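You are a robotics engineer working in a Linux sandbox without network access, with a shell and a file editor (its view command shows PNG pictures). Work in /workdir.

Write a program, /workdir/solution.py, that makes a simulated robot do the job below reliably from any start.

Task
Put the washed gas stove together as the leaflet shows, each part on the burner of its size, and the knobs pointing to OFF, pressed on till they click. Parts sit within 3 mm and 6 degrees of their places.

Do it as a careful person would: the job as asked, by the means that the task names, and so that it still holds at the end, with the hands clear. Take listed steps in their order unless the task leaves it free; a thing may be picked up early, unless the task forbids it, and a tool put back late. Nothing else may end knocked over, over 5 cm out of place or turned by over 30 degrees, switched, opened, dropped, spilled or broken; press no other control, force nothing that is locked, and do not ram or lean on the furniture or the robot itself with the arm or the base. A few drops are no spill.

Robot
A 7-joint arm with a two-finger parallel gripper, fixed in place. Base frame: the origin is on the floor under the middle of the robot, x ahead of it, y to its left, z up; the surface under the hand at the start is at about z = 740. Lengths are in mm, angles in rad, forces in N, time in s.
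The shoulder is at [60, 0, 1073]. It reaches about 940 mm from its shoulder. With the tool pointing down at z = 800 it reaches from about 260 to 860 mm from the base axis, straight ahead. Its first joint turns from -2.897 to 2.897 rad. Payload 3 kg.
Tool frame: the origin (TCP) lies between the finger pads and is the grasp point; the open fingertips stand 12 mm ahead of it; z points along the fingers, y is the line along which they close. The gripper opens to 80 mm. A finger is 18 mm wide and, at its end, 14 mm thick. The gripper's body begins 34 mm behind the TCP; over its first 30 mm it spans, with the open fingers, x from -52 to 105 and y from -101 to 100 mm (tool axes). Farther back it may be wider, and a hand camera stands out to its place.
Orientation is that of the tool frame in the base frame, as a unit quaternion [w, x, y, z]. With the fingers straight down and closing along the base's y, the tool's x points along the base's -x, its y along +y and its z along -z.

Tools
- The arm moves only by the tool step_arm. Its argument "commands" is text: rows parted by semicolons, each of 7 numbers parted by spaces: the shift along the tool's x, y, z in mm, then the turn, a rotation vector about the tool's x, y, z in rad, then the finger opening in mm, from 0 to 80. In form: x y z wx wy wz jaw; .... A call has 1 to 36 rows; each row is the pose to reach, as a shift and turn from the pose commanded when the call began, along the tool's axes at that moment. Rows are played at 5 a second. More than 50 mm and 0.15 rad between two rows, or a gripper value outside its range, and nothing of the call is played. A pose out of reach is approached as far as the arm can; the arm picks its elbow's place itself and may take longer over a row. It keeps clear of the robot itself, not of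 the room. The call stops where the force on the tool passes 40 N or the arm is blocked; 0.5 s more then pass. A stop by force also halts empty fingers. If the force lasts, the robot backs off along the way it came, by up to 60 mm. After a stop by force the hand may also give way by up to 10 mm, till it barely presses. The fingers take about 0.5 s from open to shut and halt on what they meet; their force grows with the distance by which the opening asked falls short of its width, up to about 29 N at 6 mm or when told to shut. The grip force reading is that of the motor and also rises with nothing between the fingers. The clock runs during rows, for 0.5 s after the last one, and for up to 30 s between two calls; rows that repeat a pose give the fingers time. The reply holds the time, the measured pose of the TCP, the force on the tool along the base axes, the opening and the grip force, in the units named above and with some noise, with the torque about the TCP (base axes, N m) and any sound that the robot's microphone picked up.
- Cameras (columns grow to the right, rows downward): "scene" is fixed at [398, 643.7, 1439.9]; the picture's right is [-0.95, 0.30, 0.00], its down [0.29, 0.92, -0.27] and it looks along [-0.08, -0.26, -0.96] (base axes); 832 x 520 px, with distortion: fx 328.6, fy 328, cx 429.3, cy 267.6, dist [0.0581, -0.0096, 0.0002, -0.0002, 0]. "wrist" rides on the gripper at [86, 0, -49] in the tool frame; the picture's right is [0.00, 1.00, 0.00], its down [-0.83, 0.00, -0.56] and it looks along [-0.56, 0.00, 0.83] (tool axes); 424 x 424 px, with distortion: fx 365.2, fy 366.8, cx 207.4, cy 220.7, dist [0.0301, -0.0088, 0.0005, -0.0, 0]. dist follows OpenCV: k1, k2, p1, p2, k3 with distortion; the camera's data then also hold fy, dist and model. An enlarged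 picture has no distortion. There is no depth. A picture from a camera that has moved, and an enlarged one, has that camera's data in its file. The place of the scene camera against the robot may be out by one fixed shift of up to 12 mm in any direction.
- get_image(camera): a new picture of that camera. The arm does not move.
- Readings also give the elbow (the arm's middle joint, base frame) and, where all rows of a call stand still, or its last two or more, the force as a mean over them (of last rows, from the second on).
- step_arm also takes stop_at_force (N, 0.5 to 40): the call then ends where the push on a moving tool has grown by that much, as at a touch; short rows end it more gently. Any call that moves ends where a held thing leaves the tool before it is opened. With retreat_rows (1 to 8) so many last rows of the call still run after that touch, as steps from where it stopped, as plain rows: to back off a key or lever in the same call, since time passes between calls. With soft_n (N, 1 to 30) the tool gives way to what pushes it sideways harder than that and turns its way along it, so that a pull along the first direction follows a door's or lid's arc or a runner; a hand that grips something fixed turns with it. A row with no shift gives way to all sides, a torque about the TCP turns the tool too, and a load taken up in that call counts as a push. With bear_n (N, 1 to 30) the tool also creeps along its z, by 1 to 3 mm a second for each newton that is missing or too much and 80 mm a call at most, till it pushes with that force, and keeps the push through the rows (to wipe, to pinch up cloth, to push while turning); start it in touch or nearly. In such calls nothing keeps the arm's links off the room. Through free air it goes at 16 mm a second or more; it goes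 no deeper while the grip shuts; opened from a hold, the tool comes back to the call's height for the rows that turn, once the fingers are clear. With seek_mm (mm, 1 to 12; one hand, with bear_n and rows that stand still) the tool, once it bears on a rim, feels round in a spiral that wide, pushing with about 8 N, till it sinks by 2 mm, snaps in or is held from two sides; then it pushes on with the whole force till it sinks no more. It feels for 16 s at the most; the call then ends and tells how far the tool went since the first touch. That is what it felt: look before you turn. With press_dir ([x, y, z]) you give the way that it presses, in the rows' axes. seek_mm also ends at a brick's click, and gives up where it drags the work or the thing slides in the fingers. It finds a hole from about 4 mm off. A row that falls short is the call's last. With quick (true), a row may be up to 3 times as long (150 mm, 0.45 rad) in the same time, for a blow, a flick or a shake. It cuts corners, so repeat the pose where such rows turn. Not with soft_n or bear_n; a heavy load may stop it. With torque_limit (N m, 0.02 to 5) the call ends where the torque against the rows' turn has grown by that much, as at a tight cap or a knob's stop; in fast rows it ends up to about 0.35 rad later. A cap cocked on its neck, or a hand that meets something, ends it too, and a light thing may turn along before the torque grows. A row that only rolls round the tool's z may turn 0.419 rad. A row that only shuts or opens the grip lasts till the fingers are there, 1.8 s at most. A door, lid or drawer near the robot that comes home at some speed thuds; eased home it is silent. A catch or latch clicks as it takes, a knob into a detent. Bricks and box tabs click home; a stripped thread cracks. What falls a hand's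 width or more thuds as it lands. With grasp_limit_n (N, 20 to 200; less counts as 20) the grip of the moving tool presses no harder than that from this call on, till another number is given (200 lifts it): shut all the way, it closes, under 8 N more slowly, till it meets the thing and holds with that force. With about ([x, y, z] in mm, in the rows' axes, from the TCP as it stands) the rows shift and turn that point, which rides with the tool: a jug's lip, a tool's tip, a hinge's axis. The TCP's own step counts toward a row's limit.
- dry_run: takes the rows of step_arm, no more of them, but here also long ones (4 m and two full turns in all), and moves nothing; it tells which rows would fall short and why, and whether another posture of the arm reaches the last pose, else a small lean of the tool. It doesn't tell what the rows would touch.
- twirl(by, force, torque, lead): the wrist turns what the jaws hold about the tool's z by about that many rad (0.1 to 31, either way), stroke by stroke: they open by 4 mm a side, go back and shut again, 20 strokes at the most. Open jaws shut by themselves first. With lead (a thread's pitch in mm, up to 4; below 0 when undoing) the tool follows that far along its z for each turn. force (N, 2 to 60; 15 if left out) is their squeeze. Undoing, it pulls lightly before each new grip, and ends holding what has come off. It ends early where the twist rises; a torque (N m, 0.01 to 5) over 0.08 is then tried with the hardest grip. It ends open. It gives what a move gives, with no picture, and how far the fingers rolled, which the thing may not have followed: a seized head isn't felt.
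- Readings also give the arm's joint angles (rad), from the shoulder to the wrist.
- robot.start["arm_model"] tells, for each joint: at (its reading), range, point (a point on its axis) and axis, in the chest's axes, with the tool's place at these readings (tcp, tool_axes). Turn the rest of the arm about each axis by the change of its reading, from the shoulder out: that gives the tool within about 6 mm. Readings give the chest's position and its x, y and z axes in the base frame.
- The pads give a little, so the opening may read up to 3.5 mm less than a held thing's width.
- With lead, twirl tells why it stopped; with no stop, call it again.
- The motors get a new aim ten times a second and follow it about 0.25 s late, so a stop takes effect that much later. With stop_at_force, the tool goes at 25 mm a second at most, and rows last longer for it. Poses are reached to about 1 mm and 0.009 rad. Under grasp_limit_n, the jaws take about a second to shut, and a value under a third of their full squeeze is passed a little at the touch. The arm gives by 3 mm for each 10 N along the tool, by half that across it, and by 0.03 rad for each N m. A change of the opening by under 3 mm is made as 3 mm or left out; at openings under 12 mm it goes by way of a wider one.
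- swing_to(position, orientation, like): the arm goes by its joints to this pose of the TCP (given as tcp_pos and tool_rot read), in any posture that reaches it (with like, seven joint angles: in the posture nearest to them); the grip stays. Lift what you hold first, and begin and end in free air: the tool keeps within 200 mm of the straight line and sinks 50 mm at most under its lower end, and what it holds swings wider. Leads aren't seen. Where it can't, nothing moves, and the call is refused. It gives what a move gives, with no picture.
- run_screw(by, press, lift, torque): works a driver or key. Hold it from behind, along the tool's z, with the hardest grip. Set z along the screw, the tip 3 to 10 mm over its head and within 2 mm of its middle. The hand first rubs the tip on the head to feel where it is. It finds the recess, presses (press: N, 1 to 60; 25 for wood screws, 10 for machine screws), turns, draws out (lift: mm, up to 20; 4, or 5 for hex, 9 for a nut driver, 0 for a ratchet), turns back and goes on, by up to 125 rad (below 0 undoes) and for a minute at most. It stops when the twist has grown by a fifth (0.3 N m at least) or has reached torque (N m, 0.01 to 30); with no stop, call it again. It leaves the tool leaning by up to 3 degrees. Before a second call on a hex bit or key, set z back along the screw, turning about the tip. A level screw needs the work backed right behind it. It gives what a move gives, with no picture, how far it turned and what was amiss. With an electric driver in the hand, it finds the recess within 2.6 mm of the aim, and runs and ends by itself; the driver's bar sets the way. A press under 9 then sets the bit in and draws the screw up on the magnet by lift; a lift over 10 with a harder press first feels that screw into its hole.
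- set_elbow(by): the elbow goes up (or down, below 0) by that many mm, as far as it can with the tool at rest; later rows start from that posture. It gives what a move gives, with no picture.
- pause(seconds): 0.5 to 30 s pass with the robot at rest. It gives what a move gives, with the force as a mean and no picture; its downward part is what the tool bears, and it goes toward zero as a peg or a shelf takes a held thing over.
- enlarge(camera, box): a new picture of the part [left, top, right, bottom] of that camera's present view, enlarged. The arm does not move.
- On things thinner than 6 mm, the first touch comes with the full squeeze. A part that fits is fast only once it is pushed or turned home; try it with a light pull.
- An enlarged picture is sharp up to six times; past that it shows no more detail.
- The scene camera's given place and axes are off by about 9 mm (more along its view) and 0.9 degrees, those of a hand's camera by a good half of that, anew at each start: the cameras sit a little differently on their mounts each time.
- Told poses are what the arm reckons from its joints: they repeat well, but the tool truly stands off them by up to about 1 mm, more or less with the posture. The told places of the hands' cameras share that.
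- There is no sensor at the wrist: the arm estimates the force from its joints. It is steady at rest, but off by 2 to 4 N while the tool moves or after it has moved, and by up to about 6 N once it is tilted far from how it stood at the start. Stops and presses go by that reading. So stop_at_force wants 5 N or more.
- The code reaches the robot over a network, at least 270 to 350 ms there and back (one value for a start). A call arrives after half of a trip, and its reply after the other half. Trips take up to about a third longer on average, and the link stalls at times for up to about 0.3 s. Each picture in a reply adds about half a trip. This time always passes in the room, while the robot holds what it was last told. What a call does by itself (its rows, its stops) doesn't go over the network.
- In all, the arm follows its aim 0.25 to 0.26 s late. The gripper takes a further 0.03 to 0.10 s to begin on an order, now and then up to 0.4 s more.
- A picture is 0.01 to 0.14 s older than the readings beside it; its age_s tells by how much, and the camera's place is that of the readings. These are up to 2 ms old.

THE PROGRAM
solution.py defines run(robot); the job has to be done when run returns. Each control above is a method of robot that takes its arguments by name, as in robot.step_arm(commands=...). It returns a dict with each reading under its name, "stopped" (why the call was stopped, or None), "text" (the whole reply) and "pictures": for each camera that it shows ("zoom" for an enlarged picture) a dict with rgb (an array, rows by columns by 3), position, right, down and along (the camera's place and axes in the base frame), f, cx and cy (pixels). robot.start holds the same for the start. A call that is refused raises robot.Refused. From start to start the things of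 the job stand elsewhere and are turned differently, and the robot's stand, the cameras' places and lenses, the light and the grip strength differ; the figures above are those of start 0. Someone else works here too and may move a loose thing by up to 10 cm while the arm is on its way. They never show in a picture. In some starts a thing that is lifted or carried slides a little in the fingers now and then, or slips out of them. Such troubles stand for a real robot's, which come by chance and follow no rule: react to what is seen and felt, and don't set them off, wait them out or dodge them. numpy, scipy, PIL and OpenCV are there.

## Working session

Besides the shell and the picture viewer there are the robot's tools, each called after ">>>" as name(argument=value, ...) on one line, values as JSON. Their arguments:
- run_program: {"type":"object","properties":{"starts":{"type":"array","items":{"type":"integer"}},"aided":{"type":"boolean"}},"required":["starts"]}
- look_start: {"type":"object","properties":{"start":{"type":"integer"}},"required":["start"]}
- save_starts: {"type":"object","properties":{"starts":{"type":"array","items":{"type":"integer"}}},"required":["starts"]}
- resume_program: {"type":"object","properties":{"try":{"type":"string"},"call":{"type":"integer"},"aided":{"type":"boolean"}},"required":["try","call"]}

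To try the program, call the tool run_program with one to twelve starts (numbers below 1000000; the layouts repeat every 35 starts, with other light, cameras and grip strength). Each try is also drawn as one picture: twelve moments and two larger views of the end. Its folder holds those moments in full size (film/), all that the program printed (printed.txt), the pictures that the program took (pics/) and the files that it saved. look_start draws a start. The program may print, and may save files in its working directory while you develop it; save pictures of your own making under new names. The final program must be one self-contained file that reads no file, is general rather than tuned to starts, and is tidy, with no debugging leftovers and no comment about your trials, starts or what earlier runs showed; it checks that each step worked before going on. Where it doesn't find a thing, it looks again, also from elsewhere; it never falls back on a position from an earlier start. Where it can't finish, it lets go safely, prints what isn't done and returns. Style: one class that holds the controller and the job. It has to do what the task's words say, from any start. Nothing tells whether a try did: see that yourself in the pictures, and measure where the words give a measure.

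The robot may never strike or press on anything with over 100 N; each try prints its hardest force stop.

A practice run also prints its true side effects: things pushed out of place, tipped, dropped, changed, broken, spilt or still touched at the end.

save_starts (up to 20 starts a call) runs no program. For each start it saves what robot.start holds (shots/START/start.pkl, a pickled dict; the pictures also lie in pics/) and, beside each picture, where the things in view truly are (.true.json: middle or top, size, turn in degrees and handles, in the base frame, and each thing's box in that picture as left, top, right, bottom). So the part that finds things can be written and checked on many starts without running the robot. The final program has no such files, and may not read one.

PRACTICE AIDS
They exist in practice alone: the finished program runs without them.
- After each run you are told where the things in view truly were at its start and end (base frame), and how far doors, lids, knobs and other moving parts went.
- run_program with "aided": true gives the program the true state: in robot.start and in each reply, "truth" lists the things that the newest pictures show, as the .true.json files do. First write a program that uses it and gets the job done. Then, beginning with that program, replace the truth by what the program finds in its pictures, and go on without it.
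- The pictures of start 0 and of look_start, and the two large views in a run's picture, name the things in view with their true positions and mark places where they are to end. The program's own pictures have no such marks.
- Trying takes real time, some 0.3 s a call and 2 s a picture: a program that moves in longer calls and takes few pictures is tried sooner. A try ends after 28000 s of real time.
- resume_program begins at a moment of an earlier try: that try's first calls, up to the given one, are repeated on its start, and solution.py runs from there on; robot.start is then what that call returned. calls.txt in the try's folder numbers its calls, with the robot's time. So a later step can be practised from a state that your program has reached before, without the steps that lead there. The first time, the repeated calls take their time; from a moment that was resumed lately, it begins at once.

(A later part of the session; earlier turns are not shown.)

```bash
cd /workdir && sed -n 800,1130p solution.py
```

```text
        seams = total / np.maximum(count, 6)
        return {size: (pose @ shift(*offsets[seam.argmax()]), (seams.max() - seam.max()) / 2)
                for size, seam in zip(SOCKET_RADIUS, seams.T)}

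    def true_dish(self, part, pose, view):
        """Of the loose dishes, the one whose size best suits a close view."""
        sizes, free = self.dish_holes(pose, [view]), self.clear_of_others(view, part, pose)
        dishes = [dish for dish in self.loose_parts() if dish.kind == part.kind and dish.size in sizes]
        return max(dishes, default=part,
                   key=lambda dish: self.fit(dish, pose, [view], [free], LYING_FLAT)[1] - sizes[dish.size][1])

    def looks_right(self, part, pose, views):
        """Whether the colour inside the fitted outline is that of the part."""
        votes = []
        for view in views:
            inside = self.mask(view, part, pose).astype(np.uint8)
            around = (cv2.dilate(inside, np.ones((13, 13), np.uint8)) > inside) & view.free
            inside = (cv2.erode(inside, np.ones((3, 3), np.uint8)) > 0) & view.free
            if inside.sum() > 100 and around.any():
                change = np.log(np.median(view.smooth[inside], 0) / np.percentile(view.smooth[around], 75, axis=0))
                light, warmth = change.mean(), change[0] - change[2]
                votes.append({"drip dish": warmth < 0.2, "burner crown": warmth > 0.15}.get(
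                    part.kind, light < -0.35 and warmth < 0.15))
        return bool(votes) and np.mean(votes) >= 0.5

    def views_on(self, point, views):
        pixels = [self.project(view, self.camera(view), point) for view in views]
        return [view for view, pixel in zip(views, pixels) if np.abs(pixel - view.centre).max() < 230]

    def best_fit(self, part, starts, views, frees, spread):
        return max((self.fit(part, start, views, frees, spread) for start in starts), key=lambda fit: fit[1])

    def fit_overturned(self, part, starts, views, frees):
        spread = (15, 15, 4, 0.25, 0.25, 0.3)
        best = self.best_fit(part, starts, views, frees, spread)
        for _ in range(2 if part.kind == "knob" else 0):
            spins = [best[0] @ turn(z=spin * DEG) for spin in range(0, 360, 15)]
            best = self.best_fit(part, spins, views, frees, spread)
        return best

    def shows_stub(self, cap, pose, view, free):
        """Whether an oblique view shows the dark wall of the stub on a cap that would lie upside down."""
        camera = np.linalg.inv(pose) @ self.camera(view)
        x, y, z = camera[:3, 3]
        facing = np.arctan2(y, x) + np.linspace(-1, 1, 41)
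        for radius in self.radius(cap) - np.array([14, 15, 16]):
            arcs = np.array([circle(radius + 3.5 * step, 3 + 3 * step, facing) for step in (-1, 0, 1)])
            pixels = self.project(view, camera, arcs).astype(np.float32)
            seen = cv2.remap(free.astype(np.uint8), pixels, None, cv2.INTER_NEAREST).all(0)
            top, wall, face = cv2.remap(np.log(view.smooth.mean(2)), pixels, None, cv2.INTER_LINEAR)[:, seen]
            if seen.sum() > 15 and np.hypot(x, y) < -1.7 * z and min(map(np.median, (top - wall, face - wall))) > 0.1:
                return True
        return False

    def dark_middle(self, view, place, ground):
        """The middle of the dark patch that a knob makes near a place, taken down to the ground."""
        points, logs, seen = self.plan_view(view, ground + 16, 1.5)
        middle = place[:2]
        for _ in range(3):
            near = seen & (np.linalg.norm(points[..., :2] - middle, axis=2) < 30)
            if near.any():
                middle = points[near][logs[near, 0] <= np.percentile(logs[near, 0], [10, 90]).mean(), :2].mean(0)
        return np.r_[middle, ground]

    def unless_overturned(self, part, upright, place, views, frees):
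        """An upright fit of a small part at a place, or else the fit that shows it on its side or back."""
        pose, quality = upright
        flipped = pose @ shift(z=2 * WAIST[part.kind]) @ turn(x=np.pi)
        if part.kind == "burner cap":
            stub = any(self.shows_stub(part, flipped, view, free) for view, free in zip(views, frees))
            return self.fit_overturned(part, [flipped], views, frees) if stub else upright
        if quality > 0.85:
            return upright
        starts = [flipped, shift(*pose[:2, 3], place[2] + 20) @ turn(x=np.pi)]
        if part.kind == "knob":
            drops = (0, BOARD_HEIGHT) if place[2] < self.board_level() + 4 else (0,)
            places = [place, *(self.dark_middle(views[0], place, place[2] - drop) for drop in drops)]
            leans = [turn(z=yaw * DEG) @ turn(y=tilt * DEG) @ turn(z=spin * DEG) @ shift(z=-11)
                     for tilt, yaw, spin in KNOB_RESTS]
            starts = [shift(*spot) @ shift(z=-self.lowest(part, lean)) @ lean for spot, lean in product(places, leans)]
        other = self.fit_overturned(part, starts, views, frees)
        return other if other[1] > max(0.76, quality + 0.05) else upright

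    def locate(self, part, guess, views, fresh=False):
        """The best fit near a guess. A part that does not fit well is also tried shifted, turned
        and tipped; for a fresh one, the guess gives no more than the place."""
        views = self.views_on(guess[:3, 3], views)
        if not views:
            return guess, 0.0
        frees = [self.clear_of_others(view, part, guess) for view in views]
        if self.overturned(part, guess):
            return self.fit_overturned(part, [guess], views, frees)
        middle = shift(z=MIDDLE[part.kind])

        def best_of(starts, spread):
            return self.best_fit(part, starts, views, frees, spread)

        def better(old, new, by=0.0):
            return new if new[1] > old[1] + by else old

        def level(pose):
            yaw = np.arctan2(pose[1, 0] - pose[0, 1], pose[0, 0] + pose[1, 1])
            return shift(*(pose @ middle)[:2, 3], guess[2, 3]) @ turn(z=yaw)

        yaws = {"knob": range(0, 360, 30), "pan support": range(0, 90, 10)}.get(part.kind, [0])
        best = (guess, 0.0) if fresh else best_of([guess], LYING_FLAT)
        if best[1] < 0.75:
            best = better(best, best_of([level(guess) @ turn(z=yaw * DEG) for yaw in yaws], LYING_FLAT))
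        if 0.3 < best[1] < (0.8 if fresh else 0.92):
            steps = [(0, 0, -BOARD_HEIGHT), *(step for radius in ((3.5,) if fresh else (3.5, 7.0))
                                              for step in circle(radius, 0, np.arange(6) * np.pi / 3))]
            best = better(best, best_of([shift(*step) @ level(best[0]) for step in steps], LYING_FLAT))
        if 0.3 < best[1] < 0.78:
            tip = 0.15 if self.radius(part) > 50 else 0.45
            tipped = best_of([best[0] @ middle @ turn(*axis) @ turn(z=yaw * DEG) @ np.linalg.inv(middle)
                              for axis in circle(tip, 0, np.arange(6) * np.pi / 3)
                              for yaw in (range(0, 360, 45) if part.kind == "knob" else [0])], LYING_ASKEW)
            tipped = better(tipped, best_of([tipped[0]], LYING_ASKEW))
            if tipped[0][2, 2] < np.cos(tip / 3):
                best = better(best, tipped, 0.06)
        if part.kind in WAIST and part.strayed and best[1] > 0.3:
            return self.unless_overturned(part, best, level(guess)[:3, 3], views, frees)
        return best

    def overlap(self, part, other):
        return np.linalg.norm((part.pose - other.pose)[:3, 3]) < 0.6 * (self.radius(part) + self.radius(other))

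    def is_socket(self, probe):
        """The dark mouth of a bare burner may pass for a cap or a knob that stands in it."""
        pose = np.linalg.inv(self.stove) @ probe.pose
        x, y, _ = apply(pose, [0, 0, MIDDLE[probe.kind]])
        return (probe.kind in ("burner cap", "knob") and self.lowest(probe, pose) < 18
                and min(np.hypot(x - middle, y) for middle in BURNERS.values()) < 22)

    def identify(self, views, lost=None):
        """Finds the loose parts that the views show, or those like a lost one, and notes their poses.
        Only the lost one may be found overturned."""
        kinds = [lost.kind] if lost else KINDS
        seated = [part for part in self.parts if part.burner]
        taken = [part for part in self.loose_parts() if part.pose is not None
                 and (lost and part.kind in LOOKALIKES[lost.kind] or self.overturned(part, part.pose))]
        places = [place for kind, view, ground in product(kinds, views, (self.board_level(), self.stove[2, 3]))
                  for place in self.round_things(view, kind, ground)]
        places += [SimpleNamespace(kind=part.kind, size=part.size, pose=self.seat(part, part.size), score=1.0)
                   for below, part in zip(self.parts[:6], self.parts[3:9]) if below.burner and part.kind in kinds]
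        found, tried = [], []
        for place in sorted(places, key=lambda place: (place.kind != "pan support", -place.score)):
            if (any(self.overlap(place, probe) for probe in found if probe.quality > 0.75)
                    or any(self.overlap(place, part) for part in seated + taken if part.kind == place.kind)
                    or any((old.kind, old.size) == (place.kind, place.size)
                           and np.abs(old.pose - place.pose).max() < 8 for old in tried)):
                continue
            tried.append(place)
            sizes = self.dish_holes(place.pose, views) if place.kind == "drip dish" else {place.size: (place.pose, 0)}
            for size, (guess, doubt) in sizes.items():
                probe = SimpleNamespace(kind=place.kind, size=size, strayed=lost is not None and size == lost.size)
                if self.looks_right(probe, guess, views):
                    probe.pose, quality = self.locate(probe, guess, views, fresh=True)
                    probe.quality = quality - doubt
                    if (probe.quality > GOOD_FIT and self.looks_right(probe, probe.pose, views)
                            and not self.is_socket(probe)):
                        found.append(probe)
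        for probe in sorted(found, key=lambda probe: -probe.quality):
            alike = [part for part in self.parts if (part.kind, part.size) == (probe.kind, probe.size)
                     and not any(part is other for other in (self.held, *seated, *taken))]
            if alike and not any(self.overlap(probe, part) for part in taken):
                part = min(alike, key=lambda part: 30 if part.pose is None else np.abs(part.pose - probe.pose).max())
                part.pose = probe.pose
                taken.append(part)

    def survey(self):
        """Looks over both boards and the counter behind the stove."""
        views = [self.look_at(apply(self.stove, [x, y, BOARD_HEIGHT - STOVE_HEIGHT]), 380, 20, yaw)
                 for x, y, yaw in ((400, -130, 30), (500, -40, 0), (470, 130, 20), (290, 130, -20), (0, 170, 0),
                                   (-300, 120, 20), (-470, 100, -20), (-480, -60, 0), (-370, -130, -30))]
        self.find_leaflet(views[3:6])
        self.identify(views)

    def look_for(self, part, near):
        """Searches for a part, first round a point and then all over the work's area. A small one,
        which other things may resemble, is also looked at from a second side."""
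        part.strayed = True
        local = apply(np.linalg.inv(self.stove), near)
        spots = sorted(product((-520, -350, -170, 0, 170, 350, 520), (-120, 110)),
                       key=lambda spot: np.linalg.norm(spot - local[:2]))
        stations = [(*local[:2], 330, 22, 0), (*local[:2], 300, 30, 80), (*local[:2], 230, 30, -50)]
        stations += [(*spot, distance, tilt, yaw) for distance, tilt, yaw in ((340, 20, 0), (280, 34, 70))
                     for spot in spots]
        best = None, GOOD_FIT
        for x, y, distance, tilt, yaw in stations:
            target = apply(self.stove, [x, y, 0])
            target[2] = self.ground_level(target) or self.board_level()
            part.pose = None
            view = self.look_at(target, distance, tilt, yaw)
            self.identify([view], part)
            if part.pose is None:
                continue
            if part.kind not in WAIST:
                return
            place = shift(*apply(part.pose, [0, 0, MIDDLE[part.kind]])[:2], self.lowest(part, part.pose))
            views = [view, self.look_at(place[:3, 3], 270, 25, 80 if yaw < 40 else -10)]
            best = max(best, self.locate(part, part.pose, views), self.locate(part, place, views, fresh=True),
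                       key=lambda fit: fit[1])
            if best[1] > 0.74:
                break
        part.pose = best[0]
        if part.pose is None:
            raise RuntimeError(f"the {self.name(part)} was not found")

    # ------------------------------------------------------------------ choosing grips

    def grips(self, part, for_pressing, finely):
        """Ways to hold a part: the tool's pose in the part's frame, the opening, the width that
        the fingers should then read, and a cost."""
        across, around = 2 * self.radius(part), range(0, 360, 5 if finely else 15)
        pitches = range(-66, 67, 3) if finely else (0, -10, 10, -20, 20, -28, 28, -36, 36, -44, 44)
        frame = np.eye(4)
        # Each hold: yaws, the pinched point, the roll, the level of the fingertips, the width, a cost.
        if self.overturned(part, part.pose):
            waist, axis = apply(part.pose, [0, 0, WAIST[part.kind]]), part.pose[:3, 2]
            frame = np.linalg.inv(part.pose) @ shift(*waist) @ turn(z=np.arctan2(axis[1], axis[0]))
            floor = max(self.lowest(part, part.pose), self.height_at(self.height_maps(part)[-1], waist))
            holds = [(around if axis[2] < -0.99 else (0, 180), (0, 0, 0), 0, max(floor + 0.5 - waist[2], -depth),
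                      across, cost) for depth, cost in ((10, 0), (4, 3))]
        elif part.kind == "drip dish":
            holds = [(around, (0, -61 * side, 8.5), -9 * side, 4.6, 0, 0) for side in (-1, 1)]
        elif part.kind == "burner crown":
            holds = [(around, (0, 0, 14), 0, 4, across, 0), (around, (0, 0, 14), 0, 10, across, 2)]
        elif part.kind == "burner cap":
            holds = [(around, (0, 0, 9), 0, 4, across, 0), (around, (0, 0, 9), 0, 7, across, 3)]
        elif part.kind == "pan support":
            holds = [(range(45, 360, 90), (43 * side, 0, 49), 0, 40, 6, 0.3 * (side > 0)) for side in (-1, 1)]
        else:
            holds = [((90, 270), (0, 0, 21), 0, 16.5, 11, 0)]
            if for_pressing:
                pitches = 0, -6, 6
            else:
                holds += [(around, (0, 0, 9), 0, 3, across, 1), (around, (0, 0, 12), 0, 9.5, across, 3)]
        grips = []
        for (yaws, pinch, roll, tips, width, cost), pitch in product(holds, pitches):
            sin, cos = np.sin(pitch * DEG), np.cos(pitch * DEG)
            x = 10 * np.clip(sin, -0.5, 0.5)
            z = 12 - (pinch[2] - tips - abs(10 - abs(x)) * abs(sin)) / cos
            hold = shift(*pinch) @ DOWN @ turn(x=roll * DEG) @ turn(y=-pitch * DEG) @ shift(-x, 0, -z)
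            grips += [SimpleNamespace(pose=frame @ turn(z=yaw * DEG) @ hold, opening=min(width + 14, 80),
                                      width=width, cost=cost + (pitch / 20) ** 2) for yaw in yaws]
        return grips

    def plan(self, part, goals, for_pressing=False):
        """The best grip with which the part can be taken and also be put at one of the goals."""
        if not goals:
            return None
        maps = self.height_maps(part)
        plan = self.best_grip(part, self.grips(part, for_pressing, False), goals, maps)
        if plan.cost > 12 and not for_pressing:
            finer = self.best_grip(part, self.grips(part, for_pressing, True), goals, maps)
            plan = min(plan, finer, key=lambda option: option.cost)
        return plan if np.isfinite(plan.cost) else None

    def best_grip(self, part, grips, goals, maps):
        """Weighs grips by reach and room at both ends. Those that were tried in vain count as worse."""
        picks = np.array([part.pose @ grip.pose for grip in grips])
        costs = (np.array([grip.cost for grip in grips]) + self.strain(picks)
                 + 0.5 * self.strain(picks @ shift(z=-STAND_OFF))
                 + (picks[:, 2, 1] / 0.25) ** 2 + (1 - picks[:, 2, 2] ** 2) * 3)
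        for old in part.tried:
            costs += 1.5 * ((np.linalg.norm((picks - old)[:, :3, 3], axis=1) < 12)
                            & (np.abs(picks[:, :3, 1] @ old[:3, 1]) > 0.95))
        best = SimpleNamespace(cost=np.inf)
        for i in np.argsort(costs):
            if costs[i] >= best.cost - 0.5:
                break
            cost = costs[i] + max(self.crowding(pose, grips[i].opening, maps)
                                  for pose in (picks[i], picks[i] @ shift(z=-STAND_OFF)))
            if cost < best.cost:
                goal, further = self.choose_goal(picks[i], grips[i].pose, grips[i].opening, goals, maps)
                if cost + further < best.cost:
                    best = SimpleNamespace(grip=grips[i], goal=goal, cost=cost + further)
        return best

    def choose_goal(self, start, grip, opening, goals, maps):
        """Of the poses at which a part may end, the one best reached from a tool pose."""
        def raised(pose):
            return shift(z=max(0.0, self.stove[2, 3] + 70 - pose[2, 3])) @ pose

        tools = np.array(goals) @ grip
        slope = np.abs(tools[:, 2, 1])
        costs = np.where(slope < 0.2, 5 * slope + 0.5 * self.strain(tools @ shift(z=-STAND_OFF)), np.inf)
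        for i in np.flatnonzero(np.isfinite(costs)):
            way = np.array(self.line(raised(start), raised(tools[i]), 120.0, eased=False, swing=0.4))
            costs[i] += 6 * np.isinf(self.strain(way)).mean() + 0.06 * len(way)
        best, cost = self.cheapest(tools, costs, opening, maps)
        return None if best is None else goals[best], cost

    def seat(self, part, burner):
        return self.stove @ shift(BURNERS[burner], STEM_Y * (part.kind == "knob"), SEAT_LEVEL[part.kind])

    def seats(self, part, burner):
        step = {"pan support": 90, "knob": 360}.get(part.kind, 15)
        return [self.seat(part, burner) @ turn(z=yaw * DEG) for yaw in range(0, 360, step)]

    @staticmethod
    def misplacement(part, pose, goal):
        """How far a pose is from a goal: aside and above in mm, tipped and turned in degrees."""
        local = np.linalg.inv(goal) @ pose
        yaw = np.arctan2(local[1, 0] - local[0, 1], local[0, 0] + local[1, 1])
        turned = {"pan support": wrap(4 * yaw) / 4, "knob": yaw}.get(part.kind, 0.0)
        return np.hypot(*local[:2, 3]), local[2, 3], np.arccos(min(local[2, 2], 1)) / DEG, abs(turned) / DEG

    # ------------------------------------------------------------------ taking and putting

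    def approach(self, part, goals, for_pressing):
        """Brings the open hand before a part, till a close look confirms the planned grip."""
        overturned = self.overturned(part, part.pose)
        for _ in range(6):
            plan = self.plan(part, goals, for_pressing)
            if plan is None or self.overturned(part, part.pose) != overturned:
                break
            self.jaw = plan.grip.opening
            if not self.travel(part.pose @ plan.grip.pose @ shift(z=-STAND_OFF)):
                part.tried.append(part.pose @ plan.grip.pose)
            view = self.look()
            pose, quality = self.locate(part, part.pose, [view])
            if quality < GOOD_FIT or not (part.strayed or self.looks_right(part, pose, [view])):
                self.look_for(part, part.pose[:3, 3])
                continue
            found = self.true_dish(part, pose, view) if part.kind == "drip dish" else part
            found.pose = pose
            if found is not part:
                self.look_for(part, pose[:3, 3])
                continue
```

```bash
cd /workdir && sed -n 1130,1460p solution.py
```

```text
                continue
            target = pose @ plan.grip.pose
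            if (np.all(np.abs(difference(self.tool @ shift(z=STAND_OFF), target)) < np.repeat([8, 0.12], 3))
                    and np.isfinite(self.crowding(target, self.jaw, self.height_maps(part)))):
                return plan
        return None

    def take(self, part, goals, for_pressing=False):
        """Grips a part and lifts it. If it is held, returns the goal that suits the grip."""
        plan = self.approach(part, goals, for_pressing)
        if plan is None:
            return None
        target = part.pose @ plan.grip.pose
        part.tried.append(target)
        if not (self.glide(target @ shift(z=-26), 12) and self.still_there(part) and self.creep(target)):
            self.glide(self.aim @ shift(z=-STAND_OFF), 12)
            return None
        self.grip(0, 5)
        self.hold = SimpleNamespace(grip=plan.grip, origin=part.pose)
        if not self.fingers_full():
            self.let_go()
            return None
        self.held, part.in_hand, part.burner = part, np.linalg.inv(self.tool) @ part.pose, None
        if abs(part.pose[2, 3] - self.board_level()) < 2.5 and part.pose[2, 2] > np.cos(3 * DEG):
            self.vacated.append(shift(*part.pose[:2, 3], self.board_level()))
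        start = self.aim
        self.play(self.line(start, shift(z=12) @ start, 3) + self.line(shift(z=12) @ start, shift(z=37) @ start, 8))
        return plan.goal if self.check_load() else None

    def still_there(self, part):
        """A last look before the fingers go round a part."""
        view = self.look()
        free = self.clear_of_others(view, part, part.pose)
        pose, quality = self.fit(part, part.pose, [view], [free], (4, 4, 3, 0.06, 0.06, 0.05), True)
        return quality > 0.52 and np.linalg.norm((pose - part.pose)[:3, 3]) < 4

    def creep(self, goal):
        """A slow move that gives up only at a touch that is felt again and again."""
        return any(self.glide(goal, 1.0, stop_at_force=force) for force in (8, 9))

    def fingers_full(self):
        return abs(self.width - self.hold.grip.width) < 4.5

    def let_go(self):
        self.held = None
        self.grip(self.hold.grip.opening, 3)
        start = self.aim
        self.play(self.line(start, start @ shift(z=-20), 4)
                  + self.line(start @ shift(z=-20), start @ shift(z=-STAND_OFF), 20))

    def fit_in_hand(self, part, view):
        """The held part's pose and how well it fits. It may have slid in the fingers, and a wide
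        one, which is held off its middle, may have drooped."""
        spread = (3, 3, 3, 0.02, 0.02, 0.02) if part.kind == "knob" else (4, 4, 3, 0.06, 0.06, 0.05)
        droops = [(0, -0.085), (0, 0.085), (-0.1, 0), (0.1, 0), (0, -0.17), (0, 0.17)] * (self.radius(part) > 50)
        stages = ([np.eye(4)], [shift(z=3.5), shift(z=6), *(turn(*axis) for axis in droops[:2])],
                  [shift(x) for x in (-12, -8, -4, 4, 8, 12)],
                  [shift(x, 0, z) @ turn(*axis) for x, z, axis in product((-6, 0, 6), (0, 4), [(0, 0), *droops])])
        pose, quality = self.tool @ part.in_hand, -1.0
        for slides, margin in zip(stages, (0.0, 0.03, 0.05, 0.05)):
            other = max((self.fit(part, self.tool @ slide @ part.in_hand, [view], [view.free], spread, True)
                         for slide in slides), key=lambda fit: fit[1])
            if other[1] > quality + margin:
                pose, quality = other
            if quality > 0.82:
                break
        return pose, quality

    def check_load(self):
        """Measures how the part sits in the fingers. If it is gone, it is searched for."""
        part = self.held
        if self.fingers_full():
            pose, quality = self.fit_in_hand(part, self.look())
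            if quality > GOOD_FIT:
                part.in_hand = np.linalg.inv(self.tool) @ pose
            if quality > GOOD_FIT or self.hold.grip.width > 0:
                return True
        self.let_go()
        self.look_for(part, (self.tool @ shift(z=STAND_OFF) @ part.in_hand)[:3, 3])
        return False

    def carry(self, goal):
        """Brings the held part to a pose; tells whether it is there and still held."""
        for _ in range(2):
            arrived = self.travel(goal @ np.linalg.inv(self.held.in_hand))
            if not self.check_load():
                break
            if arrived:
                return True
        return False

    def lower(self, goal, engagement):
        """Lowers the held part onto a goal till it is borne; returns how far above it stays."""
        part = self.held
        target = goal @ np.linalg.inv(part.in_hand)
        above, entry = shift(z=engagement + 6) @ target, shift(z=engagement + 3) @ target
        if self.play(self.line(self.aim, above, 4, False) + self.line(above, entry, 1.2, False) + [entry]):
            self.aim[:2, 3] += 0.7 * (self.tool - self.aim)[:2, 3]
            self.play([entry] + self.line(entry, shift(z=-3) @ target, 0.8, False), stop_at_force=6)
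        part.pose = self.tool @ part.in_hand
        return self.tool[2, 3] - target[2, 3]

    def put(self, goal, engagement):
        """Carries the held part to a goal and sets it down, trying a little to each side if it
        catches on the way in. Tells whether it rests there, still in the fingers."""
        part, hover = self.held, shift(z=engagement + 16) @ goal
        if not self.carry(hover):
            return False
        for offset in (np.zeros(3), *circle(1.4, 0, np.arange(0, 360, 90) * DEG),
                       *circle(2.8, 0, np.arange(30, 360, 60) * DEG)):
            if part.kind == "knob":
                offset = offset + self.mark_offset(self.last_view)
            if self.lower(shift(*offset) @ goal, engagement) < max(engagement / 2, 4) or not engagement:
                return True
            self.glide(hover @ np.linalg.inv(part.in_hand), 6)
            if not self.check_load():
                break
        return False

    def put_back(self):
        """Returns a part that is still held to where it was taken, or else sets it straight down."""
        part = self.held
        if part and not self.put(self.hold.origin, 0) and self.held:
            self.glide(shift(z=self.board_level() - (self.tool @ part.in_hand)[2, 3]) @ self.aim, 1.0, stop_at_force=6)
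            part.pose = self.tool @ part.in_hand
        if self.held:
            self.let_go()

    def press(self):
        """Pushes the held knob down its stem, a little at a time, till it clicks."""
        start = self.aim
        for _ in range(13):
            if self.heard_click() or not self.glide(shift(z=-1.5) @ self.aim, 0.55, pressing=True):
                break
        clicked = self.heard_click()
        self.glide(shift(z=self.tool[2, 3] - start[2, 3] + 0.5) @ start, 2, pressing=True)
        return clicked

    def heard_click(self):
        return any(sound in line for line in self.reply["text"].splitlines() if "heard" in line
                   for sound in ("snap", "click"))

    def is_seated(self, part, burner, view, allowed):
        """Measures a part on its seat, if need be from a second side. One that is farther aside than
        allowed, or not down and straight, counts as loose again, as does all that rests on it."""
        seat = min(self.seats(part, burner), key=lambda seat: np.abs(seat - part.pose).max())
        views = [view]
        for again in (False, True):
            if again:
                views.append(self.look_at(seat[:3, 3], 110 + 1.5 * self.radius(part), 34, 75))
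            pose, quality = self.locate(part, seat, views)
            aside, above, tipped, turned = self.misplacement(part, pose, seat)
            if quality > 0.55 and aside < allowed and abs(above) < 2.6 and tipped < 4.5 and turned < 4.5:
                part.pose, part.burner = seat, burner
                return True
        part.pose, part.burner = pose, None
        for other in self.parts:
            if other.burner == burner and KINDS.index(part.kind) < KINDS.index(other.kind) < KINDS.index("knob"):
                other.burner = None
        return False

    def loose_parts(self, but=None):
        return [part for part in self.parts if not part.burner and part is not but]

    def blockers(self, part, burner):
        """The other loose parts that lie over a seat, the highest first."""
        seat = self.seat(part, burner)
        return sorted((other for other in self.loose_parts(part) if other.pose is not None
                       and other.pose[2, 3] > self.stove[2, 3] - 20
                       and np.linalg.norm((other.pose - seat)[:2, 3]) < self.radius(part) + self.radius(other)),
                      key=lambda other: -apply(other.pose, self.shape(other).corners)[:, 2].max())

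    def clear_spots(self, part, on_plate):
        """Empty places on the front of the top plate, or else where parts lay before."""
        heights = self.height_maps(part)[0]
        spots = [self.stove @ shift(x, -120) for x in (-85, 85, 228)] if on_plate else self.vacated
        footprint = np.vstack([circle(share * self.radius(part), 0, np.arange(25)) for share in (0.3, 0.7, 1.0)])
        return [spot for spot in spots if self.height_at(heights, apply(spot, footprint)).max() < spot[2, 3] + 1]

    def free_spots(self, part):
        """Poses at which a part can wait for its turn."""
        knob = part.kind == "knob"
        return [spot @ turn(z=yaw * DEG) for spot in self.clear_spots(part, knob)
                for yaw in (range(-75, 136, 15) if knob else range(0, 360, 30))]

    def righting_poses(self, part, tilt):
        """Poses just over the top plate in which a part is tilted towards the front. A cap or crown,
        which would roll off on its side, is held so low that the stove's edge swings it round in
        the fingers on the way in."""
        lean, waist = turn(x=tilt * DEG), shift(z=-WAIST[part.kind])
        spins = [lean @ turn(z=spin * DEG) @ waist for spin in range(0, 360, 5)]
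        highest = np.inf if part.kind == "knob" else 15.5
        return [spot @ shift(z=min(2.5 - self.lowest(part, spin), highest)) @ spin
                for spot in self.clear_spots(part, True) for spin in spins]

    def turn_up(self, part):
        """Turns an overturned part, each time as far as a change of the hand's lean allows; tells
        whether it is upright in the end."""
        for _ in range(3):
            if not self.overturned(part, part.pose):
                break
            options = (self.righting_poses(part, tilt) for tilt in (0, 25, 50, 90, 100, 110, 180)
                       if np.cos(min(tilt + 85, 180) * DEG) <= part.pose[2, 2])
            goal = self.take(part, next((goals for goals in options if self.effort(part, goals) < 20), []))
            if goal is not None and self.carry(shift(*self.stove[:3, 1] * -80) @ goal):
                self.glide(goal @ np.linalg.inv(part.in_hand), 3)
                self.let_go()
                part.pose = goal
            self.put_back()
            self.look_for(part, part.pose[:3, 3])
        return not self.overturned(part, part.pose)

    def set_aside(self, part):
        if self.overturned(part, part.pose):
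            return self.turn_up(part)
        goal = self.take(part, self.free_spots(part))
        if goal is not None and self.put(goal, 0):
            self.let_go()
            return True
        self.put_back()
        return False

    def effort(self, part, goals, for_pressing=False):
        plan = self.plan(part, goals, for_pressing)
        return np.inf if plan is None else plan.cost

    def make_room(self, part, goals):
        """Sets aside a loose neighbour that leaves the hand no room at a part or at its goals."""
        others = [other for other in self.loose_parts(part) if other.pose is not None]
        for other in sorted(others, key=lambda other: min(np.linalg.norm((other.pose - pose)[:3, 3])
                                                          for pose in (part.pose, *goals[:1])))[:4]:
            lying, other.pose = other.pose, None
            in_the_way = self.plan(part, goals) is not None
            other.pose = lying
            if in_the_way and self.set_aside(other):
                return

    def rescue_knobs(self):
        """Sets aside at once any knob that the assembled burners would put out of reach."""
        others, knobs = self.parts[:-3], self.parts[-3:]
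        for knob in knobs:
            if knob.pose is None:
                continue
            lying = [part.pose for part in others]
            for part, burner in zip(others, cycle(BURNERS)):
                part.pose = self.seat(part, burner)
            later = min(self.effort(knob, self.seats(knob, "small"), True), self.effort(knob, self.free_spots(knob)))
            for part, pose in zip(others, lying):
                part.pose = pose
            if later > 6 and self.effort(knob, self.free_spots(knob)) < later - 2:
                self.set_aside(knob)

    def install(self, part, burner):
        """One try at taking a part and seating it; tells whether it worked."""
        knob, seats = part.kind == "knob", self.seats(part, burner)
        if part.pose is None:
            self.look_for(part, self.stove[:3, 3])
        if not (self.turn_up(part) and all(self.set_aside(other) for other in self.blockers(part, burner))):
            return False
        relayed = knob and self.effort(part, seats, True) > 7
        goals = self.free_spots(part) if relayed else seats
        if self.plan(part, goals) is None:
            self.make_room(part, goals)
        if relayed and not self.set_aside(part) and self.plan(part, seats, True) is None:
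            return False
        goal = self.take(part, seats, knob)
        if goal is None or not self.put(goal, ENGAGEMENT[part.kind]):
            self.put_back()
            return False
        clicked = not knob or self.press()
        self.let_go()
        if self.is_seated(part, burner, self.look(), 2.0 if part.failures < 3 else 2.7) and not clicked:
            part.burner = None
        return part.burner is not None

    # ------------------------------------------------------------------ the job

    @staticmethod
    def name(part):
        return f"{part.size} {part.kind}" if part.size else part.kind

    def install_all(self):
        """Seats the loose parts kind by kind; one that gives trouble waits behind the others of its kind."""
        while loose := self.loose_parts():
            part = min(loose, key=lambda part: (KINDS.index(part.kind), part.failures, part.pose is None))
            if part.failures >= 7:
                raise RuntimeError(f"the {self.name(part)} could not be seated")
            taken = [other.burner for other in self.parts if other.kind == part.kind]
            burner = part.size or min((burner for burner in BURNERS if burner not in taken),
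                                      key=lambda burner: len(self.blockers(part, burner)))
            if not self.install(part, burner):
                part.failures += 1
                part.strayed = True
                self.identify([self.look_at(part.pose[:3, 3], 330, 22, 70 * (part.failures % 3) - 50)])

    def inspect(self):
        """Looks at each burner once more; tells whether all is still in place. Dishes and crowns are
        largely hidden by now, but the supports enclose the dishes and the caps rest on the crowns."""
        for burner in ("large", "medium", "small"):
            view = self.look_at(apply(self.stove, [BURNERS[burner], -50, 20]), 290, 20, 0)
            for part in self.parts:
                if part.burner == burner and part.kind not in ("drip dish", "burner crown"):
                    self.is_seated(part, burner, view, 2.9)
        return not self.loose_parts()

    def assemble(self):
        self.find_stove()
        self.calibrate()
        self.survey()
        self.rescue_knobs()
        for _ in range(3):
            self.install_all()
            if self.inspect():
                return

    def run(self):
        """Does the job, ends with the hand empty and clear, and prints what is left undone."""
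        for step in (self.assemble, self.put_back):
            try:
                step()
            except (RuntimeError, self.robot.Refused) as reason:
                print(f"Stopped: {reason}")
        self.glide(shift(z=max(0.0, COUNTER_Z + 240 - self.aim[2, 3])) @ self.aim)
        undone = [self.name(part) for part in self.loose_parts()]
        print(f"Not done: {', '.join(undone)}" if undone else "The stove is put together.")


def run(robot):
    StoveAssembler(robot).run()
```

```bash
cd /workdir && cp solution.py tmp/final_v3.py && python -c "import ast;ast.parse(open('solution.py').read());print('ok')" && awk 'length>120' solution.py | wc -l && md5sum solution.py
```

```text
ok
0
0c4ab35b6b293ab457228750f12afa42  solution.py
```

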